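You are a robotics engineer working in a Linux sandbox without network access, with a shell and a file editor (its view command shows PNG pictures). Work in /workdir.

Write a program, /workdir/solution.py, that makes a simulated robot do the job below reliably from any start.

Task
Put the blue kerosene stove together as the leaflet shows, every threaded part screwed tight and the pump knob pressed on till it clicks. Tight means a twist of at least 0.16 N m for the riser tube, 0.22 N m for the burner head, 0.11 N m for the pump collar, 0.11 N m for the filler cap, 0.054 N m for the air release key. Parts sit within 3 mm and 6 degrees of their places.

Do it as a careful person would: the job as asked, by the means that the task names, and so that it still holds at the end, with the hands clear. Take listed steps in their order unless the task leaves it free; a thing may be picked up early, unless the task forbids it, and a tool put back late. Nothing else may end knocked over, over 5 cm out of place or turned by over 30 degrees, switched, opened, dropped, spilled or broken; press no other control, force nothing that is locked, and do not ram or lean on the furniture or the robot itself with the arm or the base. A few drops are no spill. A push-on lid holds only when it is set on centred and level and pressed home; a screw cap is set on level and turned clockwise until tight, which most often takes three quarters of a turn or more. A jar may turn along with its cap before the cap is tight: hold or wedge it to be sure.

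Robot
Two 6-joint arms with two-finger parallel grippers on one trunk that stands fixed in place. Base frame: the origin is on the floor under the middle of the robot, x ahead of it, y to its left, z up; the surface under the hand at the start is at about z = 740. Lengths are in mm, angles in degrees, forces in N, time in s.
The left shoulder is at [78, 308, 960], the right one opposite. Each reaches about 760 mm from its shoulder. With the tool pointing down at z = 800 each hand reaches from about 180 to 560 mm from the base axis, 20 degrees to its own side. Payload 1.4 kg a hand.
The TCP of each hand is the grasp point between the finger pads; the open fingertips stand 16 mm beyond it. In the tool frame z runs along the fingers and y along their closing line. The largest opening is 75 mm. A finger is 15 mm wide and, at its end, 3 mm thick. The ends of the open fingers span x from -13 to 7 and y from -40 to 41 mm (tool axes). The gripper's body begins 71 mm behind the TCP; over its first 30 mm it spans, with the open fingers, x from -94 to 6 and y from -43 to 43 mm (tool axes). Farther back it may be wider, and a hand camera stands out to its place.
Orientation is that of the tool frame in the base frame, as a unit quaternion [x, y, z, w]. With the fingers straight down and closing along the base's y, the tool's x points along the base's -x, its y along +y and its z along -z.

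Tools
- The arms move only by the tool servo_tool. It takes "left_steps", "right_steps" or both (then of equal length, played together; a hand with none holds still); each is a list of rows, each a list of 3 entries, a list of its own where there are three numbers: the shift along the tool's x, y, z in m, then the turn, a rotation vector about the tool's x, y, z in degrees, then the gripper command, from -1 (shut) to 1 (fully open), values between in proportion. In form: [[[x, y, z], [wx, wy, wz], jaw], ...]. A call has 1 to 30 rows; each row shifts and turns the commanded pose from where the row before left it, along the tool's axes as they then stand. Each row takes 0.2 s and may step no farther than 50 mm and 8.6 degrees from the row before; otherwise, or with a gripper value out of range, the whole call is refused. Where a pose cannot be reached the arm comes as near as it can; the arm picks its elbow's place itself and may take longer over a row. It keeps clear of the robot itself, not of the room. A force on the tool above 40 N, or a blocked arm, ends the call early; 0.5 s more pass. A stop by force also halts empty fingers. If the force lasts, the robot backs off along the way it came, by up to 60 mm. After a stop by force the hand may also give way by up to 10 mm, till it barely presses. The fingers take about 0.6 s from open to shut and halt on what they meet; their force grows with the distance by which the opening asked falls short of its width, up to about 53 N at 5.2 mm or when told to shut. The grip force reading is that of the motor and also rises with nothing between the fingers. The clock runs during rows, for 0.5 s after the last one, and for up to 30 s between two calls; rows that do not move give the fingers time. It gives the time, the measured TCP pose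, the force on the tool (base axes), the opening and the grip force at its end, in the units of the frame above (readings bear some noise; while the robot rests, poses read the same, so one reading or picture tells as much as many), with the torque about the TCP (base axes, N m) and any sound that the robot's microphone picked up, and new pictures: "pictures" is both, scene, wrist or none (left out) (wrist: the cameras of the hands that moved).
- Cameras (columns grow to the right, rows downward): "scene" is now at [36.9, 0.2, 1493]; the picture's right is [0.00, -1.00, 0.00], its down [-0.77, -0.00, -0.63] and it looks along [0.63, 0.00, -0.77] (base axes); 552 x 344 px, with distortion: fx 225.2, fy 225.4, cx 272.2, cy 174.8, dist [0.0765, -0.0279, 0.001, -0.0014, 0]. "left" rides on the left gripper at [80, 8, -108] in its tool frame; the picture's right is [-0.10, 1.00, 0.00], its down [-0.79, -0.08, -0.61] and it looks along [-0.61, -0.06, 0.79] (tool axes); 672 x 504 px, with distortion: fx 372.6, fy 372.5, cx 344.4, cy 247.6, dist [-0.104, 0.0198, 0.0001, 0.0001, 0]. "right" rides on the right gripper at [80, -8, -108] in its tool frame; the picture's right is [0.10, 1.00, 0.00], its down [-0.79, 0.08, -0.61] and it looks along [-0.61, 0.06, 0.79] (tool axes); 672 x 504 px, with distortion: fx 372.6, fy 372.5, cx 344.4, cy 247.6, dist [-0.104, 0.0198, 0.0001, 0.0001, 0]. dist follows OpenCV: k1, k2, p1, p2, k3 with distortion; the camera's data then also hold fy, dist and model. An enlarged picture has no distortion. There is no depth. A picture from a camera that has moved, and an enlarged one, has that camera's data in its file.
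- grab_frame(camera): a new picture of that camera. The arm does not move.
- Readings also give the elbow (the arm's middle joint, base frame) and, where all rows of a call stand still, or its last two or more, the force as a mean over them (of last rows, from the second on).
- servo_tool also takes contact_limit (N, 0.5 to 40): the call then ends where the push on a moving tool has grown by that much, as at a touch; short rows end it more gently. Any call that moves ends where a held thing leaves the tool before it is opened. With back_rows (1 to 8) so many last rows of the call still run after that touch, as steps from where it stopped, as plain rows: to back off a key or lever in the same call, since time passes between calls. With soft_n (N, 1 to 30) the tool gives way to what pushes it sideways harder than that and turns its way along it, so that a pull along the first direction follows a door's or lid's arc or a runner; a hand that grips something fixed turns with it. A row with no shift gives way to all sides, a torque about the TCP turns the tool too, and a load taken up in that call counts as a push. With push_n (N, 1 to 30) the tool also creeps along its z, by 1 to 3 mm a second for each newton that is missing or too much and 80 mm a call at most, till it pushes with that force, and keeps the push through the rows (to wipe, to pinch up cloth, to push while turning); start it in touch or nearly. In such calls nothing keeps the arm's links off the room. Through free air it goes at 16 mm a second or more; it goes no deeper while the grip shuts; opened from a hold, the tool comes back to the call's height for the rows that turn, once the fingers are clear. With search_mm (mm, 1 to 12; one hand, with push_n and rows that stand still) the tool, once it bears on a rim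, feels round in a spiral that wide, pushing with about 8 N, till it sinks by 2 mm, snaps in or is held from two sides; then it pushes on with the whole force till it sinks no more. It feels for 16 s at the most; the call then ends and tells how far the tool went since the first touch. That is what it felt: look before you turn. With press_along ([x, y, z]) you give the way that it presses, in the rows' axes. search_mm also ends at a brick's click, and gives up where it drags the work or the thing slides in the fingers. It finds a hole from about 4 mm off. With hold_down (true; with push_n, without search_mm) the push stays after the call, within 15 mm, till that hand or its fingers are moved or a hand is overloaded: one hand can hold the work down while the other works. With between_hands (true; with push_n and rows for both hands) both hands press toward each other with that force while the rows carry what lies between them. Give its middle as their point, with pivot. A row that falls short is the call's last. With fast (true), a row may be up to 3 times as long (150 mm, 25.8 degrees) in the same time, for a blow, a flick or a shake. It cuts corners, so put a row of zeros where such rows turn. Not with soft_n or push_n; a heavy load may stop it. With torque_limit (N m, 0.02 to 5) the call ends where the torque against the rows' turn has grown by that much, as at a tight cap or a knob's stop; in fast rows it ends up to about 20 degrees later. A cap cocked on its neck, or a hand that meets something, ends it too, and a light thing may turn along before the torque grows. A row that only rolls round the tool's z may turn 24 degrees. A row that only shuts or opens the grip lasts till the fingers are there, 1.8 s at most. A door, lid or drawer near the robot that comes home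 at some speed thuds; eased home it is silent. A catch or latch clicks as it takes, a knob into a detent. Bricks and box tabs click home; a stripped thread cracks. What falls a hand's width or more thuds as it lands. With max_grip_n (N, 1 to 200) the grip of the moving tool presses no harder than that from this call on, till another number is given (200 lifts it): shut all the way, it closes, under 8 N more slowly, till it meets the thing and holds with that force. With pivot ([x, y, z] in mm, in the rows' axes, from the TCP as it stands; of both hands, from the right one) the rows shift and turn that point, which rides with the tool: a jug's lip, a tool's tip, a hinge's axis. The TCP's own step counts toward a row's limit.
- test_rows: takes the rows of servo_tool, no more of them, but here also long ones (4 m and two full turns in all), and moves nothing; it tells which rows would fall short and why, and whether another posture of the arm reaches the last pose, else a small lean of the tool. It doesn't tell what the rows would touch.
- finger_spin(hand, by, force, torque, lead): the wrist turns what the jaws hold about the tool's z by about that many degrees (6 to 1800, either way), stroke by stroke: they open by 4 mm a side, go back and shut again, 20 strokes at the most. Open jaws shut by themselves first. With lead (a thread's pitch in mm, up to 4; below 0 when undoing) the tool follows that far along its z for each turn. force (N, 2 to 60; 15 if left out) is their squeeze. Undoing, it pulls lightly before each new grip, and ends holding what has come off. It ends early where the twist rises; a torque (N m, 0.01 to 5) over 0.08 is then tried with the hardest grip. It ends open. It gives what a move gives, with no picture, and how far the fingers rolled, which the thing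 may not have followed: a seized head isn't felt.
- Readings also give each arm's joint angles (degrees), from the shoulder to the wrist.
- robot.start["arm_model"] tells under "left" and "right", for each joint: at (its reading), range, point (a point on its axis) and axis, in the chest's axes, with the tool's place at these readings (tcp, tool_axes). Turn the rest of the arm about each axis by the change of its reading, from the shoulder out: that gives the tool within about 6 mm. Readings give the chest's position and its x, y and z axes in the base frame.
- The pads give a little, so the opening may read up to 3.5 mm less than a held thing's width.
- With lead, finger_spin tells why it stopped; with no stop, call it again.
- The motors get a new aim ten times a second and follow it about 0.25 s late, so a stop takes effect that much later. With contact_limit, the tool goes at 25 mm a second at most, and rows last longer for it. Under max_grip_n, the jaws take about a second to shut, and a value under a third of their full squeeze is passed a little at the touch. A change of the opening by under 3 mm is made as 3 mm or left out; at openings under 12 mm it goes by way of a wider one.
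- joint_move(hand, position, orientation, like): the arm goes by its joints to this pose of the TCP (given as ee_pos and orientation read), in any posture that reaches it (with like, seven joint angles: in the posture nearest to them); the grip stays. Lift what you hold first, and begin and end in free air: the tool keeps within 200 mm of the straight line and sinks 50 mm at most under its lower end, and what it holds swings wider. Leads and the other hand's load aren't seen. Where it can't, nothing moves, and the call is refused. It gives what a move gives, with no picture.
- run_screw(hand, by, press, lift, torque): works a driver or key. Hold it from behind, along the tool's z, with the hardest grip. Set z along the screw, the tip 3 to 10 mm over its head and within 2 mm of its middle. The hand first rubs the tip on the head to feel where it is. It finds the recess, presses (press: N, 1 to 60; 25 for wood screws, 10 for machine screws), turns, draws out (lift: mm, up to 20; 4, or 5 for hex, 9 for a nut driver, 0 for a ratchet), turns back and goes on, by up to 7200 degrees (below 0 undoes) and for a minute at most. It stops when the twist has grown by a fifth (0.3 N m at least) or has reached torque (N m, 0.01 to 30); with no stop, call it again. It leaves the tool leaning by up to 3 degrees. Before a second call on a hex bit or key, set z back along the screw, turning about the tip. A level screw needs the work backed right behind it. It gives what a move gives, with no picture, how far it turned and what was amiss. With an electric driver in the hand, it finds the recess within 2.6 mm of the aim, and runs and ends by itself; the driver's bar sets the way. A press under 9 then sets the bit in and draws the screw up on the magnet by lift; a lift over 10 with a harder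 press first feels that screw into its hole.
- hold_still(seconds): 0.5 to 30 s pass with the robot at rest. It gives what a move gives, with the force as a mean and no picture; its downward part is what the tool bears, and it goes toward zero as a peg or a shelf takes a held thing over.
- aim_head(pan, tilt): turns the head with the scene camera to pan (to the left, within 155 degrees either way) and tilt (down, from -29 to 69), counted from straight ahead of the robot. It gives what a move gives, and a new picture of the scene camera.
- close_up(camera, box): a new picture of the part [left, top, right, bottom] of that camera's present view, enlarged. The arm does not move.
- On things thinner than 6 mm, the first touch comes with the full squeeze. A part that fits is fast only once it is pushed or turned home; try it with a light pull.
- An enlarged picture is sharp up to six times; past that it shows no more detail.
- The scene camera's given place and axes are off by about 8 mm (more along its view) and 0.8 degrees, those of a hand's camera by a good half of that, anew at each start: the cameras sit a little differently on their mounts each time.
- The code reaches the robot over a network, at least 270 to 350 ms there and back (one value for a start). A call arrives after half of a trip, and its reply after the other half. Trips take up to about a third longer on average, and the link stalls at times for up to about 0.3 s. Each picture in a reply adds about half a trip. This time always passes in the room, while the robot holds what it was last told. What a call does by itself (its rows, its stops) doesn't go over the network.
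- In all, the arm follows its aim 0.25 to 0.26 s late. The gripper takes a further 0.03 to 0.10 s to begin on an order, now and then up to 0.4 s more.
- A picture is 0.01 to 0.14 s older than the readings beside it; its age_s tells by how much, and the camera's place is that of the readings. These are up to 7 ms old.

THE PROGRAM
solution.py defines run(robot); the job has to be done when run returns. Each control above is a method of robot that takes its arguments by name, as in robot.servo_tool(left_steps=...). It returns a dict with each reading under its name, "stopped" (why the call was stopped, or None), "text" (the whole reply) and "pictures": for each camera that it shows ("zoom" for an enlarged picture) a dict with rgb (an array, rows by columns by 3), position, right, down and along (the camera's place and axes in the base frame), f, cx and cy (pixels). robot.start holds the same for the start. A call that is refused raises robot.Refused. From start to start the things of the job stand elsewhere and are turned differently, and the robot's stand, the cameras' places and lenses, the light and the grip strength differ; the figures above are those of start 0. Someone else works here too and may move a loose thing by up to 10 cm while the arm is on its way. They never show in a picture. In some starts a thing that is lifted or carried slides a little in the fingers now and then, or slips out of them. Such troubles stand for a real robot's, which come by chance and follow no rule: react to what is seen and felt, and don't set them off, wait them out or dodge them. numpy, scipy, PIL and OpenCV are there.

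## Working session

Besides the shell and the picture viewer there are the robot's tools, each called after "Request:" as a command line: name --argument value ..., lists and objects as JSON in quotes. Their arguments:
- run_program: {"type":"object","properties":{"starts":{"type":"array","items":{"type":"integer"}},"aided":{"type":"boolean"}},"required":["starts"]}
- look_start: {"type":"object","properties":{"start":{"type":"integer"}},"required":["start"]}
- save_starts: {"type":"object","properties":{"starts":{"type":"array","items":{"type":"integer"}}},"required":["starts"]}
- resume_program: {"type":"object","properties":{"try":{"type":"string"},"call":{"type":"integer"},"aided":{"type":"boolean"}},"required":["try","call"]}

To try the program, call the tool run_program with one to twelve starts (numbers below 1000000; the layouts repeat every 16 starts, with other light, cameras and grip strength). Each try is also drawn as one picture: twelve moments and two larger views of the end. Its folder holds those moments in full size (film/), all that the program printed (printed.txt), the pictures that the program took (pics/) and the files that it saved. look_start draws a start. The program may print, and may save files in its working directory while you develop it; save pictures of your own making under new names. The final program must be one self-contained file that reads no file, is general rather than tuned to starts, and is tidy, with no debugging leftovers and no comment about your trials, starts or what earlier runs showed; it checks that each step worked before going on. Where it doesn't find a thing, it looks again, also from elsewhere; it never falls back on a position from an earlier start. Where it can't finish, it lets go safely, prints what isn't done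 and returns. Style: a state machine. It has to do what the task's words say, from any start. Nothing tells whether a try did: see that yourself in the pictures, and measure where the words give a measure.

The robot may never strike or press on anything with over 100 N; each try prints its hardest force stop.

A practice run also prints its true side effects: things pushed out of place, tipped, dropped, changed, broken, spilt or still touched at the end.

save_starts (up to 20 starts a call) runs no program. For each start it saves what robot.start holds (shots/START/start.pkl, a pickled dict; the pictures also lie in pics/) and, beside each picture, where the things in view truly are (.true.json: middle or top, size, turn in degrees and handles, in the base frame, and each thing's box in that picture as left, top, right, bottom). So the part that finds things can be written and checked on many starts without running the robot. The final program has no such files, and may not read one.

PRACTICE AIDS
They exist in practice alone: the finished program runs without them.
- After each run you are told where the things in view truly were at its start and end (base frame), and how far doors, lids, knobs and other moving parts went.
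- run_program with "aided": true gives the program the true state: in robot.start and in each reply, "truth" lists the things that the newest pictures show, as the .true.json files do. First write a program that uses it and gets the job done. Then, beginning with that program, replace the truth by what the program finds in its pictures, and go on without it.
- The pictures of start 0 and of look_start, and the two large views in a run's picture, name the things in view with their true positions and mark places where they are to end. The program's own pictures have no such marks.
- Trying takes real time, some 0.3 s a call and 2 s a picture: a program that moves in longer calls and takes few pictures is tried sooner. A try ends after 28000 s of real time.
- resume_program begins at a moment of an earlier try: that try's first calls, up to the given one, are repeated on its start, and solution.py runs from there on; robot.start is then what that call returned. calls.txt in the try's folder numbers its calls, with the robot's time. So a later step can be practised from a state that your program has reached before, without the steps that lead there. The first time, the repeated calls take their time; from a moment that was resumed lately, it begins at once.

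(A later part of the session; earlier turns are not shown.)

```bash
cd /workdir && cat src/c_models.py && cat rackfuzz.py && cat build.py
```

```text
from b_vision import *


# ---------------------------------------------------------------------------
# Models of the gripper, the stove and its parts
# ---------------------------------------------------------------------------

def finger_shapes(width):
    shapes = []
    for side in (1, -1):
        rings = [rectangle(x, sorted(side * (width / 2 + y) for y in across), z)
                 for z, x, across in ((15.5, (-7, 5.6), (0, 2.8)), (-2.7, (-21.6, 3.4), (0.1, 6.6)),
                                      (-45, (-58.8, 6.2), (2.5, 20.3)))]
        shapes += [Loft(rings[1], rings[0], GREY), Loft(rings[2], rings[1], GREY)]
    return shapes


def gripper_shapes(width):
    bases = [Loft(rectangle((-94, 7), sorted((side * (width / 2 + 2), side * (width / 2 + 28))), -62),
                  rectangle((-59, 7), sorted((side * (width / 2 + 2), side * (width / 2 + 21))), -45), GREY)
             for side in (1, -1)]
    return finger_shapes(width) + bases + [block((-94, 8), (-width / 2 - 30, width / 2 + 30), (-110, -58), GREY)]


def hole(radius, at):
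    return Lathe([(radius, 0), (radius, 0.02), (0, 0.02)], HOLE, at, rims=[1])


DRUM = vec(164.3, 0, 0)
NECK = vec(164.3, -30.2, 118.0)
BARREL = vec(164.3, 30.2, 122.0)
SOCKETS = [flat_pose(77.6 * toward(angle) + UP * 43.2, angle) for angle in (60, 180, 300)]


def tank_shapes():
    corner = math.degrees(math.acos((94 - 66.3) / DRUM[0]))
    outline = [94 * toward(a) for a in np.linspace(corner, 360 - corner, 50)]
    outline += [DRUM + 66.3 * toward(a) for a in np.linspace(-corner, corner, 34)]
    pipe = [3.95 * toward(a) for a in np.arange(22.5, 360, 45)]
    shapes = [prism(outline, 7, 9.4, BLUE, uprights=False),
              Lathe([(59.8, 9.4), (59.8, 103.4), (61.7, 103.4), (61.7, 104), (0, 104)], BLUE, DRUM, rims=[3]),
              Lathe([(13.6, 9.4), (13.6, 30.7), (2.8, 30.7), (2.8, 39), (0, 39)], BRASS, rims=[0, 1]),
              prism(pipe, 12.6, 105, BRASS, pose((0, 0, 20.6), turn([0, 90, 0]))),
              Lathe([(10.25, -14), (10.25, 0), (0, 0)], BRASS, NECK),
              hole(7.5, NECK),
              Lathe([(11.05, -18), (11.05, 0), (0, 0)], BRASS, BARREL),
              hole(7.6, BARREL)]
    for socket in SOCKETS:
        shapes += [block((-8.37, 8.37), (-7.39, 7.39), (-33.8, 0), BLUE, socket),
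                   block((-4.84, 4.84), (-3.84, 3.84), (0, 0.02), HOLE, socket)]
    return shapes


def hexagon(across, z):
    return [across / math.sqrt(3) * toward(angle) + UP * z for angle in range(30, 390, 60)]


def holds(point, width, yaws=range(0, 360, 15)):
    return [(flat_pose(point, yaw), width) for yaw in yaws]


class Kind:
    """A sort of part; period is the turn after which it looks the same, falls are the angles at which it can lie.

    Its holds (frame, width) are places where the fingers can close on it, along the frame's y.
    Its posts (x, y, z, radius) are upright cylinders that stand for it in checks of clearance.
    """

    def __init__(self, name, shapes, radius, height, holds=(), period=0, posts=None, middle=None, falls=()):
        self.name, self.shapes, self.radius, self.height = name, shapes, radius, height
        self.holds, self.period = holds, period
        self.posts = np.array([(0, 0, 0, radius), (0, 0, height, radius)] if posts is None else posts, float)
        self.material = shapes[0].material
        self.middle = UP * height / 2 if middle is None else vec(*middle)
        self.reach = max(norm(shape.middle - self.middle) + shape.reach for shape in shapes)
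        self.large = self.reach > 45
        self.corners = np.vstack([shape.corners for shape in shapes])
        self.upright, self.rest, self.angle = self, np.eye(4), 0
        self.ways = [self] + [Toppled(self, angle, *holds[-1]) for angle in falls]

    def grounded(self, rotation):
        """The pose in which the part, turned so, touches the ground, with its middle over the origin."""
        frame = pose(rotation=rotation) @ pose(-self.middle)
        return shifted(frame, -apply(frame, self.corners)[:, 2].min() * UP)


class Toppled(Kind):
    """A sort of part as it lies when it has fallen over toward the x of a hold; rest is the upright sort's pose in it."""

    def __init__(self, upright, angle, hold, width):
        rest = upright.grounded(turn([0, angle, 0]) @ hold[:3, :3].T)
        waist = apply(rest, hold[:3, 3])
        waist[2] = max(waist[2], 8.5) if waist[2] > 5 or angle == 180 else 6
        ways = holds(waist, width) if angle == 180 else holds(waist, width, (0, 180))
        super().__init__(upright.name, [Moved(shape, rest) for shape in upright.shapes], upright.radius,
                         apply(rest, upright.corners)[:, 2].max(), ways, 360 * (angle != 180), posts_at(upright, rest))
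        self.upright, self.rest, self.angle = upright, rest, abs(angle)


def posts_at(kind, frame):
    posts = np.c_[apply(frame, kind.posts[:, :3]), kind.posts[:, 3]]
    posts[:, 2] += posts[:, 3] * math.sin(math.radians(lean_of(frame)))
    return posts


def bored(radius, depth):
    """The start of a profile with a bore from below."""
    return [(0, depth), (radius, depth), (radius, 0)]


RISER = Kind('riser tube', [
    Lathe(bored(3, 9) + [(13.15, 0), (13.15, 5.8), (9, 10), (9, 18.8)], BRASS, rims=[2, 3, 4]),
    Loft(hexagon(25.4, 18.8), hexagon(25.4, 37), BRASS), Loft(hexagon(25.4, 37), hexagon(20.8, 39.1), BRASS, False),
    Lathe([(10, 39.1), (10, 45), (3.85, 45), (3.85, 56.2), (3, 57), (0, 57)], BRASS, rims=[1, 2, 4])],
    14.7, 57, holds(26 * UP, 25.4, range(30, 390, 60)), 60,
    [(0, 0, 0, 14), (0, 0, 22, 14), (0, 0, 45, 14), (0, 0, 57, 4)])
CUP = Kind('priming cup', [
    Lathe([(4.4, 0), (20, 0), (25, 7.3), (25, 12.8), (23, 12.8), (20.7, 2.6), (4.4, 2.6), (4.4, 0)], BRASS,
          rims=range(7))], 25, 13, holds(10.5 * UP, 50), falls=[180])
HEAD = Kind('burner head', [
    Lathe(bored(4, 9) + [(12, 0), (12, 20), (24.1, 24.6), (25.1, 33.6), (25.1, 40.4), (21.4, 40.4), (21.4, 33.8),
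                         (6, 33.8), (6, 44.9), (4.5, 45.9), (0, 45.9)], BRASS, rims=[2, 3, 5, 6, 7, 8, 10, 12])],
    25.1, 46, holds(35 * UP, 50.2), posts=[(0, 0, 0, 25), (0, 0, 40.3, 25), (0, 0, 46, 6)], falls=[64, 165])
INNER_CAP = Kind('inner burner cap', [
    Lathe([(10.8, 15.6), (9.3, 18), (0, 18)], STEEL, rims=[0]), Lathe([(10.8, 0), (10.8, 15.6)], MIRROR, rims=[0]),
    Lathe(bored(8, 15) + [(10.8, 0)], STEEL, rims=[2])], 10.7, 18, holds(15 * UP, 21.4), falls=[90, 180])
OUTER_CAP = Kind('outer burner cap', [
    Lathe([(0, 24), (18.5, 24), (18.5, 1.3), (20.5, 1.3), (20.7, 25.4), (20.1, 26.8), (0, 26.8)], BLACK, rims=[1, 2, 3, 5])],
    20.7, 28, holds(19 * UP, 41.4), falls=[90, 180])
LEG = Kind('leg', [
    block((-4.9, 4.9), (-3.8, 3.8), (0, 154.5), BLACK), block((-31.6, -4.9), (-3.8, 3.8), (135, 144), BLACK)],
    6, 154.5, holds(135 * UP, 7.6, (0, 180)) + holds((-13.35, 0, 139.5), 36.5, (90, 270)), 360,
    [(0, 0, z, 6) for z in range(0, 150, 14)] + [(0, 0, 154.5, 6)] + [(x, 0, 144, 5.5) for x in (-10, -19, -28)],
    falls=[90, -90])
RING = Kind('pot ring', [Lathe([(43.1, 0), (70, 0), (70, 3.5), (43.1, 3.5), (43.1, 0)], BLACK)]
            + [block((45.4, 68), (-3.5, 3.5), (3.5, 19.6), BLACK, flat_pose((0, 0, 0), a)) for a in range(0, 360, 90)],
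            70, 20, [hold for a in range(0, 360, 90) for hold in holds(56.7 * toward(a) + 16 * UP, 22.6, (a - 90, a + 90))],
            90, [(*56 * toward(a)[:2], 4 if a % 90 else 20, 14) for a in range(0, 360, 10)])
FILLER_CAP = Kind('filler cap', [
    Lathe(bored(10.5, 12) + [(16.5, 0), (16.5, 16.8), (3, 16.8), (3, 23.3), (2, 24), (0, 24)], BRASS, rims=[1, 2, 3, 4, 7])],
    16.5, 24, holds(11.5 * UP, 33), posts=[(0, 0, 0, 16.5), (0, 0, 17, 16.5), (0, 0, 24, 3)], falls=[101, 154])
KEY = Kind('air release key', [
    Lathe(bored(3.2, 7) + [(7.4, 0), (7.4, 9.5), (0, 9.5)], BRASS, rims=[2, 3, 4]),
    block((-11.6, 11.6), (-2.1, 2.1), (10.3, 22), BRASS)],
    12, 22, holds(23.8 * UP, 4.2, (0, 180)) + holds(16 * UP, 23.2, (90, 270)), 180, falls=[111])
PLUNGER = Kind('pump plunger', [
    Lathe([(0, 0.5), (7.65, 0.5), (7.65, 14.7), (0, 14.7)], DARK_WOOD),
    Lathe([(2.5, 14.7), (2.5, 100), (0, 100)], MIRROR, rims=[1])], 7.65, 100, holds(86 * UP, 5.4),
    posts=[(0, 0, 0, 7.65), (0, 0, 14.7, 7.65)] + [(0, 0, z, 3) for z in range(20, 101, 10)], falls=[93])
COLLAR = Kind('pump collar', [
    Lathe(bored(11.3, 11) + [(16, 0), (16, 14.5), (15.6, 15), (0, 15)], BRASS, rims=[1, 2, 3, 4]),
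    hole(3.65, (0, 0, 15)), hole(3.65, (0, 0, 10.9))], 16, 15, holds(11.5 * UP, 32), falls=[90, 180])
KNOB = Kind('pump knob', [
    Lathe([(0, 0), (5.1, 0), (12.9, 7.7), (12.9, 20), (11.3, 22), (0, 22)], RED, rims=[1, 2, 3, 4]),
    hole(2.8, (0, 0, -0.1))], 12.9, 22, holds(14 * UP, 25.8), falls=[45, 90, 180])
RISER.ways.append(Toppled(RISER, 90, pose(26 * UP), 28))
KEY.ways.append(Toppled(KEY, 63, pose((-5, 0, 19.5)), 4.2))
for way in LEG.ways[1:]:
    way.holds += [hold for along in (0, 35, -35) for hold in holds((along, 0, 8.5), 9.8, (0, 180))]
PLUNGER.ways[1].holds += holds((-42, 0, 8.5), 15.3, (0, 180)) + holds((-5, 0, 6), 5.4, (0, 180))
RACK = Kind('rack', [
    block((-100, 100), (-29.7, 54.5), (0, 8.1), DARK_WOOD), block((-100, 100), (-15.8, 16), (8.1, 37.3), DARK_WOOD),
    hole(7.75, (75, 0, 37.3))], 110, 37.3, period=360,
    posts=[(x, 0, 37.3, 20) for x in range(-88, 89, 22)] + [(x, y, 8.1, 26) for x in range(-80, 81, 32) for y in (-8, 33)])
RACK_LEGS = [flat_pose((x, 0, 9), -90) for x in (25, -25, -75)]
RACK_PLUNGER = pose((75, 0, 10))
TANK = Kind('tank', tank_shapes(), 165, 122, period=360, middle=(70, 0, 40), posts=[
    (0, 0, 9.4, 94), (82, 0, 9.4, 80), (*DRUM[:2], 9.4, 66.3), (*DRUM[:2], 104, 61.7), (*NECK, 10.3), (*BARREL, 11),
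    (0, 0, 30.7, 13.6), (0, 0, 39, 4)] + [(*socket[:3, 3], 10) for socket in SOCKETS]
    + [(x, 0, 24.6, 6) for x in range(20, 105, 10)])
LOOSE_KINDS = (HEAD, CUP, RISER, FILLER_CAP, COLLAR, KEY, INNER_CAP, OUTER_CAP, KNOB, RING)
LONG_KINDS = (LEG, PLUNGER)


def loaded_rack(legs):
    shapes = RACK.shapes + [Moved(shape, frame) for frame in legs for shape in LEG.shapes]
    return Kind('rack', shapes, 110, 100 if legs else 37, period=360)


class Thing:
    """A part and where it is thought to be: on its own, or at local in what carries it.

    While it counts as fallen, the way in which it rests is in doubt. Misses are tool poses that failed to take it.
    """

    def __init__(self, kind, local, carrier=None, known=True):
        self.kind, self.local, self.carrier = kind, local, carrier
        self.known, self.fallen, self.misses = known, False, []

    @property
    def frame(self):
        return self.local if self.carrier is None else self.carrier.frame @ self.local

    @property
    def place(self):
        return self.frame[:3, 3]

    @property
    def middle(self):
        return apply(self.frame, self.kind.middle)

    @property
    def posts(self):
        return posts_at(self.kind, self.frame)

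    @property
    def ways(self):
        return self.kind.upright.ways if self.fallen else [self.kind]

    def set(self, frame, kind=None):
        self.kind, self.local, self.carrier, self.known = kind or self.kind, frame, None, True

    def lay(self, frame):
        """It is let go in this pose on the table, and falls into the nearest way of resting."""
        kind = min(self.kind.ways, key=lambda way: (abs(way.angle - lean_of(frame) + 2), -way.rest[2, :3] @ frame[2, :3]))
        axis = 2 if kind.angle else 0
        self.set(standing([*apply(frame, self.kind.middle)[:2], heading(frame[:3, axis]) - heading(kind.rest[:3, axis])]), kind)
        self.fallen = lean_of(frame) > 5

    def doubt(self):
        """It was not found by touch: a loose part is to be looked at again, one already in doubt to be searched for."""
        if self.fallen:
            self.lose()
        self.fallen = self.carrier is None

    def lose(self):
        self.local, self.kind, self.carrier = standing([*self.middle[:2], 0]), self.kind.upright, None
        self.known, self.fallen = False, True


def standing(place, floor=TABLE):
    return flat_pose((place[0], place[1], floor), place[2])


@lru_cache(maxsize=None)
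def hull_points(width):
    """Points on the outside of the gripper and its camera, about 10 mm apart where they may come near things."""
    points = []
    for z in np.r_[15.5, 8, np.arange(-2.7, -57, -9)]:
        back = np.interp(-z, [-15.5, 2.7, 45, 57], [-7, -21.6, -58.8, -75])
        outer = np.interp(-z, [-15.5, 2.7, 45, 57], [2.8, 6.6, 20.3, 26])
        for x in np.linspace(back, 5.6, int((5.6 - back) / 10) + 2):
            points += [(x, side * (width / 2 + y), z) for side in (1, -1) for y in (0, outer)]
    across = max(width / 2 + 29, 46)
    points += [(x, y, -60) for x in np.linspace(-94, 7, 8) for y in np.linspace(-across, across, 9)]
    points += [(x, y, z) for x in (-94, -44, 7) for y in (-44, 0, 44) for z in (-85, -110, -140, -175)]
    camera = ((40, -90), (40, -125), (66, -95), (91, -97), (108, -120), (84, -138))
    points += [(x, y, z) for x, z in camera for y in (-24, 0, 24)]
    return np.array(points)


def gap_between(points, posts):
    """The least distance from points (x, y, z, radius) to posts; below zero where they overlap."""
    if not len(posts):
        return 1e3
    side = np.hypot(points[:, None, 0] - posts[:, 0], points[:, None, 1] - posts[:, 1]) - posts[:, 3] - points[:, 3:]
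    over = points[:, None, 2] - posts[:, 2]
    return float((np.hypot(np.maximum(side, 0), np.maximum(over, 0)) + np.minimum(np.maximum(side, over), 0)).min())
"planning only: a long part that has fallen on or by the rack"
import sys; B=sys.argv[1:]; sys.argv=sys.argv[:1]
exec(open('/workdir/dropfuzz.py').read().split("if __name__")[0])
def setup2(n):
    m=Mock(n%16); R=np.random.default_rng(n); job=Job(m); b=job.bench
    b.tank=Tank(b.belief,standing(WORK_PLACES[0])); b.rack=Thing(RACK,m.things[1].frame); b.sides=(-600,600)
    b.parts=m.things[6:]+[Thing(LEG,l,b.rack) for l in RACK_LEGS]+[Thing(PLUNGER,RACK_PLUNGER,b.rack)]
    k=int(R.choice([5,6,7,7,11]))
    for seat in SEATS[:k]:
        p=job.parts_for(seat)[0]; p.local,p.carrier=seat.local,b.tank; job.fitted.append(p); job.seats.pop(0)
    p=job.parts_for(job.seat)[0]; src=p.place
    for _ in range(500):
        way=p.kind.upright.ways[R.integers(1,len(p.kind.upright.ways))]; a=R.uniform(0,360)
        at=src+toward(a)*R.uniform(0,110)+np.r_[R.normal(0,15,2),0]
        p.set(standing([*at[:2],a+R.normal(0,25)+180*R.integers(2)]),way)
        if p.posts[:,0].min()<225: continue
        if clear_of(p,[o for o in b.things if o not in (p,b.rack)],0): break
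    return job,p
for n in (range(int(B[0]),int(B[1])+1) if len(B)==2 else map(int,B)):
    t=time.process_time(); job,p=setup2(n); job.parts_for=lambda s:[p]
    info=f'{n} {p.kind.name} way {p.kind.angle} at {p.place.round()} yaw {yaw_of(p.frame):.0f} gap {gap_between(p.posts*[1,1,0,1]+[0,0,p.place[2]+.5,0],job.bench.posts([p])):.0f}'
    ok,log=solve(job,p); print('OK ' if ok else 'BAD',info,log,round(time.process_time()-t),flush=True)
"python3 build.py [final] : src/*.py -> solution.py"
import sys,glob,re
final='final' in sys.argv
out=[] if final else ["import sys; sys.path.insert(0,'/workdir')\n"]
for f in sorted(glob.glob('/workdir/src/*.py')):
    L=[l for l in open(f) if not re.match(r'from [a-z]_\w+ import \*',l) and not(final and l.rstrip().endswith('# dev'))]
    out.append(''.join(L).strip('\n')+'\n\n\n')
if len(sys.argv)>1 and not final: out.append(open(sys.argv[1]).read())
s=re.sub(r'\n{4,}','\n\n\n',''.join(out)).rstrip()+'\n'
s=re.sub(r'\n\n\n(    def |    @)',r'\n\n\1',s)
open('/workdir/solution.py','w').write(s); compile(s,'solution.py','exec'); print(s.count('\n'),'lines')
```

```bash
cd /workdir && python3 build.py && (OMP_NUM_THREADS=1 timeout 500 python3 mock.py 3 > m3.txt 2>&1 & OMP_NUM_THREADS=1 timeout 500 python3 mock.py 6 > m6.txt 2>&1; wait); tail -n 8 m3.txt m6.txt | cut -c1-220; grep -c STATE runs/mock_start3/dev.txt; grep -n "review\|SETBACK" runs/mock_start3/dev.txt runs/mock_start6/dev.txt | head
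```

```text
3082 lines
==> m3.txt <==
The stove is put together.
3 sim 1150 pics 116 cpu 92 MB 874

==> m6.txt <==
  File "/workdir/solution.py", line 980, in send
    return play_rows({self: rows}, **options)
  File "/workdir/solution.py", line 1075, in play_rows
    reply = robot.servo_tool(**steps, **options)
  File "/workdir/devlog.py", line 26, in g
    if s.last.get('time_s',0)>s.limit or s.calls>1500: raise Cut()
                                                       ^^^^^^^^^^^
devlog.Cut
91
runs/mock_start3/dev.txt:563:1125s c594 p113 STATE review
```

```bash
cd /workdir && cat src/h_hand.py src/j_skills.py
```

```text
from g_bench import *


# ---------------------------------------------------------------------------
# An arm with its gripper and camera
# ---------------------------------------------------------------------------

ARM_ERRORS = {'offsets': ([0] * 6, [1, 1, 1, 2.5, 2.5, 2.5]),
              'backlash': ([0.19, 0.02, 0.02, 0.1, 0.15, 0.08], [0.05] * 6),
              'droop': ([0] * 6, [0.01, 0.5, 0.5, 0.5, 0.5, 0.5]),
              'tool': ([0] * 6, [4, 4, 4, 1.5, 1.5, 1.5]),
              'base': ([0] * 6, [4, 4, 3, 0.4, 0.4, 0.7])}
CLEAR_SIGHT = unit(vec(-0.3, -0.02, 1))
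OPEN = 75.0
PINCH = vec(-1, 0, 8)
WRIST_MOTORS, MOTOR_RADIUS = np.array([(0, 0, 0), (0, 0, -WRIST), (58, 0, -WRIST)]), 30.0
SLIDES = [vec(x, 0, z) for x, z in ((0, 0), (2, -8), (0, -4), (2, 6), (6, 0), (-6, 0))]


class Hand(Drive):
    """Poses here are where the tool truly is, as far as the belief tells."""

    def __init__(self, robot, side, bench):
        self.bench, self.belief = bench, bench.belief
        super().__init__(robot, side)
        self.unknowns = self.belief.add(*(np.ravel(column) for column in zip(*ARM_ERRORS.values())))
        self.lens = View(robot.start['pictures'][side])
        self.mount = inverse(read_pose(robot.start, side)) @ self.lens.told
        self.fingers = np.eye(4)
        self.parking = joints_for(self.base, pose((250, self.sign * 470, 985), tool_axes(self.sign * 40, 10)))

    @property
    def held(self):
        return next(iter(self.bench.load_of(self)), None)

    def send(self, rows, **options):
        width, going = self.width, super().send(rows, **options)
        if self.held and self.width < width - 3:
            raise Trouble(f'the {self.held.kind.name} has slipped in the fingers')
        return going

    def model(self, joints, play):
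        """The pose of the camera's bracket at this posture, as a function of the unknowns."""
        middle = apply(tool_at(self.base, joints), vec(-44, 0, -100))
        levers = joint_twists(self.base, joints, middle)[0][:, 2] / 300

        def bracket(values):
            offsets, backlash, droop, slant, footing = values[self.unknowns].reshape(5, 6)
            frame = tool_at(self.base, joints + offsets - backlash * play + droop * levers)
            return nudged(frame @ nudged(np.eye(4), slant), footing, self.base)
        return bracket

    def tool_for(self, joints, play=0):
        return self.model(joints, play)(self.belief.values) @ self.fingers

    @property
    def frame(self):
        return self.tool_for(self.joints, self.play)

    def joints_for(self, tool, play=0):
        """The joint readings at which the tool truly has this pose, or comes nearest to it."""
        joints = joints_for(self.base, tool, stretch=True)
        for _ in range(3):
            wanted = tool_at(self.base, joints) @ inverse(self.tool_for(joints, play)) @ tool
            joints = joints_for(self.base, wanted, stretch=True)
        return joints

    def reaches(self, tool, slack=0.0):
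        joints = joints_for(self.base, tool, stretch=True)
        near = joint_slack(joints) > -12 and self.sign * joints[0] > -INWARD_SWIVEL
        return near and joint_slack(self.joints_for(tool)) > slack

    def outline(self, width, kind=None, grip=None):
        """Points (x, y, z, radius) of the gripper and of what it holds, in the tool's frame."""
        points = hull_points(round(width))
        points = np.c_[points, np.zeros(len(points))]
        if kind:
            load = np.vstack([kind.posts, np.c_[kind.corners, np.full(len(kind.corners), 0.01)]])
            points = np.vstack([points, np.c_[apply(grip, load[:, :3]), load[:, 3]]])
        return points

    def gap(self, tool, outline, posts):
        """The least distance to the posts and the table; fingertips and held parts may come down to the table."""
        points = np.c_[apply(tool, outline[:, :3]), outline[:, 3]]
        allowance = np.where((outline[:, 2] > -20) | (outline[:, 3] > 0), 15, 0)
        motors = apply(link_frames(self.base, joints_for(self.base, tool, stretch=True))[3], WRIST_MOTORS)
        wrist = np.c_[motors - MOTOR_RADIUS * UP, np.full(len(motors), MOTOR_RADIUS)]
        return min(gap_between(np.vstack([points, wrist]), posts), (points[:, 2] + allowance).min() - TABLE)

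    def line(self, goal, step=20.0, turning=6.0, start=None):
        start = self.frame if start is None else start
        twist = twist_between(start, goal)
        count = int(max(norm(twist[:3]) / step, norm(twist[3:]) / turning)) + 1
        return [self.joints_for(nudged(start, twist * part)) for part in np.arange(1, count + 1) / count]

    def raised(self, joints, height):
        """Joints with the tool lifted to height, tipped outward as far as the reach makes that necessary."""
        tool = tool_at(self.base, joints)
        tool[2, 3] = max(height, tool[2, 3])
        for tip in range(0, 50, 4):
            lifted = joints_for(self.base, nudged(tool, np.r_[0, 0, 0, tip * toward(joints[0] - 90)]))
            if joint_slack(lifted) > -1:
                return lifted
        return joints - vec(0, 12, 0, 0, 0, 0)

    def route(self, start, end, width):
        """A path of joints that keeps clear of the things on the table."""
        held = self.held
        outline = self.outline(self.width, held.kind, held.local) if held else self.outline(width)
        posts = self.bench.posts([held])
        ends = [self.tool_for(joints) for joints in (start, end)]
        gaps = [self.gap(tool, outline, posts) for tool in ends]
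        best, widest = None, -1e9
        for lift in (None, 0, 30, 60, 100, 150, 210):
            stops = [start, end]
            if lift is not None:
                height = max(tool[2, 3] for tool in ends) + lift
                stops[1:1] = [self.raised(joints, height) for joints in stops]
            path = [joints for pair in zip(stops, stops[1:]) for joints in self.between(*pair)]
            least = 1e9
            for joints in path:
                tool = self.tool_for(joints)
                wanted = min([28] + [gap + 0.25 * norm(tool[:3, 3] - near[:3, 3]) for gap, near in zip(gaps, ends)])
                least = min(least, self.gap(tool, outline, posts) - wanted + 1)
            if least > widest:
                best, widest = path, least
            if least >= 0:
                break
        DEV.say('tight route', round(widest)) if widest < 0 else None  # dev
        return best

    def between(self, start, end):
        """Joints on the way from start to end, a row apart."""
        tools = [tool_at(self.base, joints) for joints in np.linspace(start, end, 5)]
        steps = [twist_between(*pair) for pair in zip(tools, tools[1:])]
        count = 4 * max(max(norm(step[:3]) / 48, norm(step[3:]) / 13) for step in steps)
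        return list(np.linspace(start, end, int(count + 0.97) + 1)[1:])

    def travel(self, goal, jaw=None):
        """Go to a pose, or to joints, through free air; an arm that is held up backs away and tries again."""
        end = self.joints_for(goal) if goal.ndim == 2 else goal
        for _ in range(2):
            self.follow(self.route(self.joints, end, max(self.jaw, jaw or 0)) + [end], jaw, fast=True)
            DEV.hook('arrived', self, end)  # dev
            if abs(self.joints - np.clip(end, LOWEST, HIGHEST)).max() < 10:
                return
            self.withdraw(30)
        raise Trouble(f'the {self.side} arm is held up on its way')

    def go(self, goal, jaw=None, step=20.0):
        self.follow(self.line(goal, step), jaw)

    def withdraw(self, distance=50.0):
        """Back away from what stands between the fingers: straight up, along the fingers, or up and tipped outward."""
        ways = (shifted(self.frame, distance * UP), self.frame @ pose(-distance * UP))
        tipped = self.tool_for(self.raised(self.joints, tool_at(self.base, self.joints)[2, 3] + distance))
        self.go(next((tool for tool in ways if self.reaches(tool)), tipped), step=14)

    def park(self):
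        if abs(self.joints - self.parking).max() > 8:
            self.travel(self.parking)

    def exact_joints(self, goal):
        """Joints for a pose near by, allowing for the play that the move there takes up."""
        change = self.joints_for(goal, self.play) - self.joints
        return self.joints_for(goal, np.clip(self.play + change / 0.15, -1, 1))

    def fine_joints(self, point, target):
        """Joints that bring a point of the tool to target by the shoulder and the wrist alone."""
        used = SHOULDER_ONLY + WRIST_ONLY > 0
        joints, play = self.joints.copy(), np.where(used, 1.0, self.play)
        for _ in range(3):
            shifts = joint_twists(self.base, joints, apply(tool_at(self.base, joints), point))[0]
            joints[used] += np.degrees(np.linalg.solve(shifts[used].T, target - apply(self.tool_for(joints, play), point)))
        return joints

    def miss(self, goal, point):
        """How far a point that rides with the tool is from where the goal would have it."""
        return apply(goal, point) - apply(self.frame, point)

    def place_at(self, goal, point, tolerance, step=8.0):
        """Go straight to a pose near by, and correct till a point of the tool is within tolerance sideways."""
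        self.follow(self.line(goal, step)[:-1] + [self.exact_joints(goal)])
        misses = [self.miss(goal, point)]  # dev
        for _ in range(4):
            miss = self.miss(goal, point)
            if norm(miss * (1, 1, 0.5)) < tolerance or norm(self.reply[self.side + '_wrist_force']) > 20:
                break
            self.creep(self.exact_joints(goal))
            misses.append(self.miss(goal, point))  # dev
        DEV.say('place_at', misses)  # dev

    def shut(self, **options):
        self.send(self.rows([self.order] * 2, 0), **options)

    def let_go(self, jaw):
        """Open, with the motors' push taken off first."""
        self.send(self.rows([self.joints + self.sag]) + self.rows([self.order] * 2, min(jaw, OPEN)))

    def seeing(self, point, distance, pitch, roll, lean=0.0):
        """A tool pose from which point shows clear of the fingers."""
        axes = tool_axes(heading(point - self.base), pitch) @ turn([lean, 0, 0]) @ turn([0, 0, roll])
        return pose(point - axes @ (self.mount[:3, 3] + distance * CLEAR_SIGHT), axes)

    def visit(self, point, distance, roll=0.0, lean=0.0, pitch=0, past=()):
        """Go where the camera shows point past these bodies, as upright as the reach allows; False if there is no way."""
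        outline, posts = self.outline(OPEN), self.bench.posts()
        for pitch in (*range(pitch, 56, 5), *range(pitch - 5, -31, -5)):
            tool = self.seeing(point, distance, pitch, roll, lean)
            eye = apply(tool, self.mount[:3, 3])
            in_sight = not past or cast(past, eye, unit(point - eye)[None], TABLE)[0][0] > distance
            if in_sight and self.reaches(tool, 2) and self.gap(tool, outline, posts) > 35:
                self.travel(tool, OPEN)
                return True
        return False

    def look(self, at=None, magnify=1.0):
        bracket = self.model(self.joints, self.play)
        self.lens.frame = bracket(self.belief.values) @ self.mount
        if at is None:
            view = View(self.robot.grab_frame(camera=self.side)['pictures'][self.side], self.lens.table_tone)
        else:
            view = zoomed(self.robot, self.side, self.lens, at, magnify)
        view.place, view.unknowns = lambda values: bracket(values) @ self.mount, self.unknowns
        view.frame, view.tool = self.lens.frame, self.frame
        view.gripper = [(gripper_shapes(self.width), view.tool)]
        DEV.view(view, self.bench, self)  # dev
        return view

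    def find_fingers(self, view):
        """Measure where the fingers stand before the camera."""
        view.gripper = [(gripper_shapes(self.width)[4:], view.tool)]
        fit = fit_body([view], finger_shapes(self.width), view.tool, [5, 5, 5, 0.01, 0.01, 0.01], 12, TABLE, self.bench.bodies())
        DEV.say(self.side, 'fingers', (inverse(view.tool) @ fit.frame)[:3, 3], round(fit.support, 2))  # dev
        if fit.support > 0.6:
            self.fingers = self.fingers @ inverse(view.tool) @ fit.frame
        return fit.support > 0.6

    def fit_held(self, views, grip, spread, reach):
        part, tool = self.held, views[0].tool
        axes = block_diag(tool[:3, :3], tool[:3, :3])
        doubt = axes @ np.diag(np.square(spread)) @ axes.T
        return fit_body(views, part.kind.shapes, tool @ grip, doubt, reach, TABLE, self.bench.bodies([part]), apply(tool, PINCH))

    def inspect(self, views, expected):
        """Measure how the held part lies in the fingers; it may have slid or tipped, and a long one may have swung."""
        part, tool, fits = self.held, views[0].tool, []
        starts = [(slide, (2, 0.7, 2, 0.6, 0.8, 1.5), 6) for slide in SLIDES]
        starts.insert(1, (SLIDES[0], (5, 1, 5, 1, 7, 2), 14 if part.kind.large else 7))
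        for slide, spread, reach in starts:
            fits.append(self.fit_held(views, shifted(expected, slide), spread, reach))
            DEV.say('in hand', twist_between(expected, inverse(tool) @ fits[-1].frame), fits[-1].support, fits[-1].clarity, fits[-1].count)  # dev
            if fits[-1].support > 0.9:
                break
        best = max(fits, key=lambda fit: fit.clarity + 0.03 * (fit is fits[0])
                   - 0.004 * norm(twist_between(tool @ expected, fit.frame)))
        if part.kind in LONG_KINDS and best.support < 0.85:
            grips = [nudged(expected, vec(0, 0, 0, 0, angle, 0), PINCH) for angle in range(-96, 97, 12)]
            swung = max((self.fit_held(views, grip, (4, 1, 4, 1, 6, 2), 12) for grip in grips), key=lambda fit: fit.evidence)
            DEV.say('swung', twist_between(expected, inverse(tool) @ swung.frame), swung.support, swung.evidence, best.support, best.evidence)  # dev
            best = swung if swung.support > max(best.support + 0.1, 0.55) and swung.evidence > best.evidence + 15 else best
        if best.support > 0.45:
            part.local = inverse(tool) @ best.frame
        return best.support > 0.45

    def locate_tank(self, views):
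        """The tank's pose as these views show it, which near by is truer than the belief's."""
        fit = self.bench.sight_tank(views)
        if not fit:
            raise Trouble('the tank is not in sight')
        return self.frame @ inverse(views[0].tool) @ fit.frame
from i_plans import *


# ---------------------------------------------------------------------------
# Taking, putting down and hauling
# ---------------------------------------------------------------------------

def sight_rack(bench, view):
    return bench.sight(bench.rack, [view], 6) or bench.find_rack([view]) and bench.sight(bench.rack, [view])


def sight_before_grasp(grasp):
    """Go before the part and look at it; False if it is so unlike what was thought that the grasp must be chosen anew."""
    hand, part, planned = grasp.hand, grasp.thing, grasp.tool
    bench, kind = hand.bench, part.kind
    hand.travel(grasp.before(grasp.back), grasp.jaw)
    view = hand.look()
    if part.carrier is bench.rack:
        found = sight_rack(bench, view)
    else:
        bench.tell_apart(view, part)
        found = part in bench.refresh(view, part)
        if found and part.kind.period and part.kind.upright in (RING, KEY, PLUNGER):
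            part.set(aligned(view, part, bench.bodies([part])))
        found = bench.sight(part, [view], least=0.5 if found else 0.85)
    if not found:
        if part.carrier is None:
            part.lose()
        raise Trouble(f'the {part.kind.name} is not where it was')
    change = twist_between(planned, grasp.tool)
    DEV.say('before', hand.side, part.kind.name, grasp.pitch, hand.joints[5], change)  # dev
    return part.kind is kind and norm(change[:3]) < 20 and norm(change[3:]) < 15 and hand.reaches(grasp.tool, -2)


def has_hold(hand, width):
    return max(width - 4.5, 2) < hand.width < width + 2.5


def check_hold(hand, width):
    if not has_hold(hand, width):
        raise Trouble(f'the fingers stand at {hand.width} mm instead of {width}')


def raise_grip(hand, grasp):
    """Grip a little higher; fingertips that reach down to the ring's plate hold it less firmly than its lug alone."""
    higher = apply(hand.frame, PINCH) + 2.5 * UP
    hand.let_go(grasp.jaw)
    hand.point_wrist(hand.fine_joints(PINCH, higher))
    hand.shut()
    DEV.say('raised', hand.width, apply(hand.frame, PINCH) - higher)  # dev


def take(grasp, error=np.eye(4), lift=True):
    """Close in on a part and grip it; error carries the grasp from where it is believed to where it is tried."""
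    hand, part, goal = grasp.hand, grasp.thing, error @ grasp.tool
    rise = grasp.lifted[:3, 3] - grasp.tool[:3, 3]
    hand.follow(hand.line(goal @ pose((14 - grasp.back) * UP), 8))
    sunk = TABLE - apply(goal, hand.outline(grasp.jaw)[:, :3])[:, 2].min()
    hand.place_at(shifted(goal, (sunk + 4.5) * (sunk > -2) * UP), PINCH, 2.0, 10)
    if sunk > -2:
        hand.press(hand.line(shifted(goal, max(sunk - 0.5, 0) * UP), 2.5), 0)
    hand.shut()
    DEV.say('shut', hand.width, hand.miss(goal, PINCH), DEV.truth(part.kind.name, apply(inverse(hand.bench.tank.frame), part.place)[:2]))  # dev
    for _ in range(2):
        if part.kind is RING and hand.width > grasp.width + 1:
            raise_grip(hand, grasp)
    if not has_hold(hand, grasp.width):
        part.misses.append(goal)
        part.doubt()
        raise Trouble(f'the fingers have missed the {part.kind.name}')
    slip = twist_between(pose(PINCH), inverse(hand.frame) @ goal @ pose(PINCH)) * vec(1, 0, 1, 0, 1, 0)
    part.kind, part.local, part.carrier, part.fallen = part.kind.upright, nudged(grasp.grip, slip, PINCH), hand, False
    if lift:
        hand.go(shifted(hand.frame, rise), step=12)
        check_hold(hand, grasp.width)
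        DEV.hook('taken', grasp)  # dev


def lower_onto(hand, frame):
    """Bring the held part to this pose on the table, and press it down lightly."""
    above, near, below = (shifted(frame, height * UP) @ inverse(hand.held.local) for height in (35, 8, -2))
    hand.travel(above)
    hand.press(hand.line(near, 12) + hand.line(below, 4, start=near), 1.0)
    DEV.say('lowered', hand.held.place - frame[:3, 3])  # dev
    if hand.held.place[2] > frame[2, 3] + 45:
        raise Trouble(f'the {hand.held.kind.name} does not get down to the table')


def put_down(grasp, frame):
    hand, part = grasp.hand, grasp.thing
    lower_onto(hand, frame)
    part.lay(part.frame)
    hand.let_go(grasp.width + 20)
    hand.withdraw(grasp.back - 5)
    DEV.say('put', part.kind.name, round(lean_of(frame)), part.place, DEV.truth(part.kind.name, apply(inverse(hand.bench.tank.frame), part.place)[:2]))  # dev


def set_aside(grasp):
    """Put a held part down wherever there is room, a long one flat if it can be; it is to be looked at again."""
    part = grasp.thing
    attitudes = [way.rest for way in part.kind.ways[::-1]] if part.kind in LONG_KINDS else [grasp.rest]
    for attitude, spot in product(attitudes, free_spots(grasp.hand, part)[:60:3]):
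        for goal in landings(grasp, spot, attitude)[:1]:
            put_down(grasp, goal)
            part.fallen = True
            return
    raise Trouble(f'there is no room for the {part.kind.name}')


def stand_up(grasp, frame, grips):
    """Stand a long part on the table, and swing the hand up over it while the fingers hold it only loosely.

    Its foot may slide away as the hand swings, so a look has to tell how it hangs at the end.
    """
    hand, part = grasp.hand, grasp.thing
    lower_onto(hand, frame)
    hand.shut(max_grip_n=4)
    hand.bear([hand.joints_for(frame @ inverse(grip)) for grip in grips], -3.5 * UP, PINCH)
    hand.shut(max_grip_n=200)
    check_hold(hand, grasp.width)
    part.local = grasp.grip = shifted(grips[-1], (inverse(hand.frame) @ frame - grips[-1])[2, 3] * UP)
    DEV.say('stood', twist_between(grips[-1], inverse(hand.frame) @ frame), hand.reply[hand.side + '_wrist_force'], DEV.truth(part.kind.name, apply(inverse(hand.bench.tank.frame), part.place)[:2]))  # dev
    hand.go(shifted(hand.frame, 35 * UP), step=12)
    if not hand.inspect([hand.look()], grasp.grip):
        raise Trouble(f'the {part.kind.name} does not show in the fingers')
    grasp.grip = part.local


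def rake(hand, stroke):
    hand.travel(stroke[0], 0)
    hand.go(stroke[1], step=6)
    hand.follow(hand.line(stroke[-1], 6, start=stroke[1]))
    hand.go(shifted(hand.frame, 40 * UP), 30)


def play_together(orders_of, jaw=None):
    counts = np.max([hand.row_counts(orders) for hand, orders in orders_of.items()], 0)
    return play_rows({hand: hand.rows(orders, jaw, counts) for hand, orders in orders_of.items()})


def grip_tank(bench, haul):
    list(haul.grips)[1].park()
    for hand, local in haul.grips.items():
        hand.travel(bench.tank.frame @ local @ pose(-45 * UP), 45)
        tank = hand.locate_tank([hand.look()])
        if norm(bench.tank.place - haul.at(0)[:3, 3]) > 15:
            raise Trouble('the tank is not where it was')
        hand.place_at(tank @ local, PINCH, 2.5, 12)
    play_together({hand: [hand.order] * 2 for hand in haul.grips}, 0)
    DEV.say('tank grips', [hand.width for hand in haul.grips])  # dev
    for hand, width in haul.widths.items():
        check_hold(hand, width)


def drag_tank(bench, haul):
    """Slide the tank along its way with both hands, each pulling as hard as it must to keep up.

    The right hand, high up on the drum, lifts as it pulls, so that the tank does not tip.
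    """
    grips = {hand: inverse(haul.at(0)) @ hand.frame for hand in haul.grips}
    forces = {hand: vec(0, 0, 1 if hand.sign > 0 else 5) for hand in grips}

    def tool(hand, part):
        return shifted(haul.tool(hand, grips[hand], part), 2 * UP)
    done = 0.0
    for step in range(24):
        misses = {hand: hand.miss(tool(hand, done), PINCH) for hand in grips}
        worst = max(norm(miss) for miss in misses.values())
        if min(hand.width for hand in grips) < 8 or done == 1 and (worst < 8 or step > 16):
            break
        ahead = min(1, done + np.clip(60 - 2 * worst, 0, min(48, 12 + 12 * step)) / haul.length)
        orders = {}
        for hand, force in forces.items():
            force += 0.7 * hand.force_for(misses[hand])
            force[:2] *= min(1, (8 if hand.sign > 0 else 12) / (norm(force[:2]) + 1e-9))
            force[2] = np.clip(force[2], -2 if hand.sign > 0 else 0.8 * norm(force[:2]), 14)
            path = [hand.joints_for(tool(hand, part)) for part in np.linspace(done, ahead, 5)[1:]]
            orders[hand] = [joints + hand.sag + hand.load_for(joints, force) for joints in path]
        going = play_together(orders)
        DEV.say('drag', float(ahead), list(forces.values()), list(misses.values()), DEV.truth('tank'))  # dev
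        if not going:
            break
        done = ahead
    play_together({hand: np.linspace(hand.order, hand.joints_for(shifted(hand.frame, -2 * UP)) + hand.sag, 5)[1:]
                   for hand in grips})
    held = [hand.frame @ inverse(haul.tool(hand, grip, done)) @ haul.at(done) for hand, grip in grips.items() if hand.width > 8]
    bench.tank.loosen(10, 4, held[0] if held else None)


def release_tank(left, right):
    play_together({hand: [hand.joints + hand.sag] * 3 for hand in (left, right)}, 50)
    left.withdraw(60)
    left.park()
    right.withdraw(60)
```

```bash
cd /workdir && head -30 m6.txt | cut -c1-200; grep -n "STATE\|SETBACK" runs/mock_start6/dev.txt | tail -40 | cut -c1-160; tail -20 runs/mock_start6/dev.txt | cut -c1-200; cat devlog.py | head -60
```

```text
Traceback (most recent call last):
  File "/workdir/mock.py", line 102, in <module>
    runpy.run_path('/workdir/solution.py')['run'](m); sys.stdout=sys.__stdout__; print(n,'sim',round(m.t),'pics',m.pics,'cpu',round(time.process_time()-t),'MB',__import__('resource').getrusage(0).ru_m
    ~~~~~~~~~~~~~~~~~~~~~~~~~~~~~~~~~~~~~~~~~~~~~^^^
  File "/workdir/solution.py", line 3081, in run
    job.run()
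    ~~~~~~~^^
  File "/workdir/solution.py", line 2677, in run
    state = state()
  File "/workdir/solution.py", line 2922, in insert
    self.fitting.insert()
    ~~~~~~~~~~~~~~~~~~~^^
  File "/workdir/solution.py", line 2494, in insert
    self.enter(seat.entry, self.tip)
    ~~~~~~~~~~^^^^^^^^^^^^^^^^^^^^^^
  File "/workdir/solution.py", line 2442, in enter
    if self.try_entry(height, along * self.way + across * np.cross(UP, self.way), tip):
       ~~~~~~~~~~~~~~^^^^^^^^^^^^^^^^^^^^^^^^^^^^^^^^^^^^^^^^^^^^^^^^^^^^^^^^^^^^^^^^^
  File "/workdir/solution.py", line 2431, in try_entry
    return entered and (seat.kind is not KNOB or self.press_home())
                                                 ~~~~~~~~~~~~~~~^^
  File "/workdir/solution.py", line 2508, in press_home
    hand.send(hand.rows(np.linspace(hand.order, hand.joints + hand.sag, 6)[1:]))
    ~~~~~~~~~^^^^^^^^^^^^^^^^^^^^^^^^^^^^^^^^^^^^^^^^^^^^^^^^^^^^^^^^^^^^^^^^^^^
  File "/workdir/solution.py", line 1401, in send
    width, going = self.width, super().send(rows, **options)
                               ~~~~~~~~~~~~^^^^^^^^^^^^^^^^^
  File "/workdir/solution.py", line 980, in send
    return play_rows({self: rows}, **options)
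  File "/workdir/solution.py", line 1075, in play_rows
310:644s c334 p63 STATE fetch
316:656s c340 p64 STATE insert
331:679s c353 p66 STATE release
332:684s c356 p66 STATE check
337:692s c364 p72 STATE tick_off
338:692s c364 p72 STATE fetch
344:705s c370 p73 STATE insert
360:728s c383 p75 STATE release
361:732s c386 p75 STATE check
366:740s c394 p81 STATE tick_off
367:740s c394 p81 STATE fetch
375:754s c400 p82 STATE insert
388:773s c411 p86 STATE release
389:778s c414 p86 STATE check
396:787s c422 p92 STATE tick_off
397:787s c422 p92 STATE fetch
405:804s c429 p93 STATE insert
419:825s c441 p95 STATE screw
442:891s c469 p95 STATE release
443:895s c472 p95 STATE check
446:895s c474 p97 STATE tick_off
447:895s c474 p97 STATE fetch
455:909s c481 p98 STATE insert
471:932s c495 p100 STATE screw
493:1003s c523 p100 STATE release
494:1008s c526 p100 STATE check
497:1008s c528 p102 STATE tick_off
498:1008s c528 p102 STATE fetch
504:1022s c535 p103 STATE insert
520:1046s c549 p105 STATE release
521:1051s c552 p105 STATE check
522:1051s c552 p105 STATE tick_off
523:1051s c552 p105 STATE fetch
530:1067s c559 p106 STATE insert
555:1099s c581 p110 STATE screw
576:1162s c607 p110 STATE release
577:1167s c610 p110 STATE check
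580:1167s c612 p112 STATE tick_off
581:1167s c612 p112 STATE fetch
588:1181s c619 p113 STATE insert
1172s c614 p113 adopt ((p knob 0 .98 1))
1172s c614 p113 sight pump knob 6.0 [-.36 .22 .59 -.06 -.01 -.01] 1.0 55
1172s c614 p113 before right pump knob 0 5.5 [.22 .84 .00 .00 .00 -.00]
1178s c617 p113 place_at ([4.3 -3.4 -1.0] [.26 -.27 -.05])
1179s c618 p113 shut 24.3 [.26 -.27 -.05] -
1181s c619 p113 STATE insert
1181s c619 p113 tip 10 0 [-.86 -.51 .00] [30.9 15.3 99.5 55.2 .01 .23] (-105 105)
1186s c622 p115 in hand [.19 -.08 -.43 .03 .07 .01] 1.0 .61 135
1186s c622 p115 sight tank 5 [-.00 .25 .08 .04 .03 -.11] 1.0 515
1186s c622 p115 measured [.13 -.50 27.5] 10.2 24.3 -
1186s c622 p115 try 0
1191s c624 p115   wrist [.09 .00] 10.0
1194s c626 p115   land 1.0 .59
1195s c627 p115   land 1.0 .93
1196s c628 p115   land 1.0 1.3
1197s c629 p115   land 1.2 1.7
1197s c629 p115  landed [-3.2 -1.9 .18] 8.4 24.3 -
1200s c630 p115  upright [-2.0 -.82 .16] .20 24.3 -
1201s c631 p115 REPLY servo_tool {'heard': 'click'}
1201s c631 p115  press 6 [0, 0, 0] [-1.9 -.79 .16] .84 24.3 -
import pickle, os, cv2, time
import re
KNOWN=re.compile(r'(text|time_s|(left|right)(_ee_pos|_orientation|_wrist_|_grip_|_joint angles|_elbow|_mean force| joints allow)|chest |head pan|truth|arm_model|pictures|real|taken|hardest press|stops so far|[0-9.]+ times;)')
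class Cut(BaseException): pass
class Log:
    say=None; limit=1200
    """wraps robot; appends (name,args,reply without rgb) to log.pkl; own copies of the pictures in p/"""
    def __init__(s,robot):
        s._r=robot; s.start=robot.start; s.Refused=robot.Refused; s._f=open('log.pkl','ab'); s._n=0; s.calls=0; s.last=dict(robot.start)
        os.makedirs('p',exist_ok=True); s._rec('start',{},robot.start)
    def _rec(s,name,k,r):
        d={a:b for a,b in r.items() if a!='pictures'}; d['pictures']={}
        for c,p in (r.get('pictures') or {}).items():
            s._n+=1; p['n']=s._n
            p['file']=os.path.abspath(f'p/{s._n:03d}_{k.get("camera",c)[0]}{"z" if c=="zoom" else ""}.png')
            cv2.imwrite(p['file'],p['rgb'][:,:,::-1],[cv2.IMWRITE_PNG_COMPRESSION,1])
            d['pictures'][c]={a:b for a,b in p.items() if a!='rgb'}
        d['call']=s.calls
        pickle.dump((name,k,d),s._f); s._f.flush()
    def note(s,tag,**k):
        pickle.dump(('note:'+tag,k,{'call':s.calls}),s._f); s._f.flush()
    def __getattr__(s,name):
        f=getattr(s._r,name)
        def g(**k):
            s.calls+=1
            if s.last.get('time_s',0)>s.limit or s.calls>1500: raise Cut()
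            t=time.time(); r=f(**k); r['real']=time.time()-t; s._rec(name,k,r); s.last.update({a:b for a,b in r.items() if a in('time_s','truth')})
            odd={a:b for a,b in r.items() if not KNOWN.match(a) and b is not None}
            if odd and s.say: s.say('REPLY',name,odd)
            return r
        return g
def rundir(run):
    import glob
    return glob.glob(f'/workdir/runs/{int(run):03d}_*')[0]
def load(run):
    import glob, json
    d=rundir(run); out=[]
    with open(d+'/log.pkl','rb') as f:
        while True:
            try: e=pickle.load(f)
            except EOFError: break
            for c,p in e[2].get('pictures',{}).items():
                if 'file' not in p:
                    for j in glob.glob(f'{d}/pics/*_{c}.json'):
                        m=json.load(open(j))
                        if m['position']==list(p['position']) and m['cx']==p['cx'] and m['cy']==p['cy']: p['file']=j[:-4]+'png'
            out.append(e)
    return out
def rgb(p):
    if 'rgb' not in p: p['rgb']=cv2.imread(p['file'])[:,:,::-1].copy()
    return p
```

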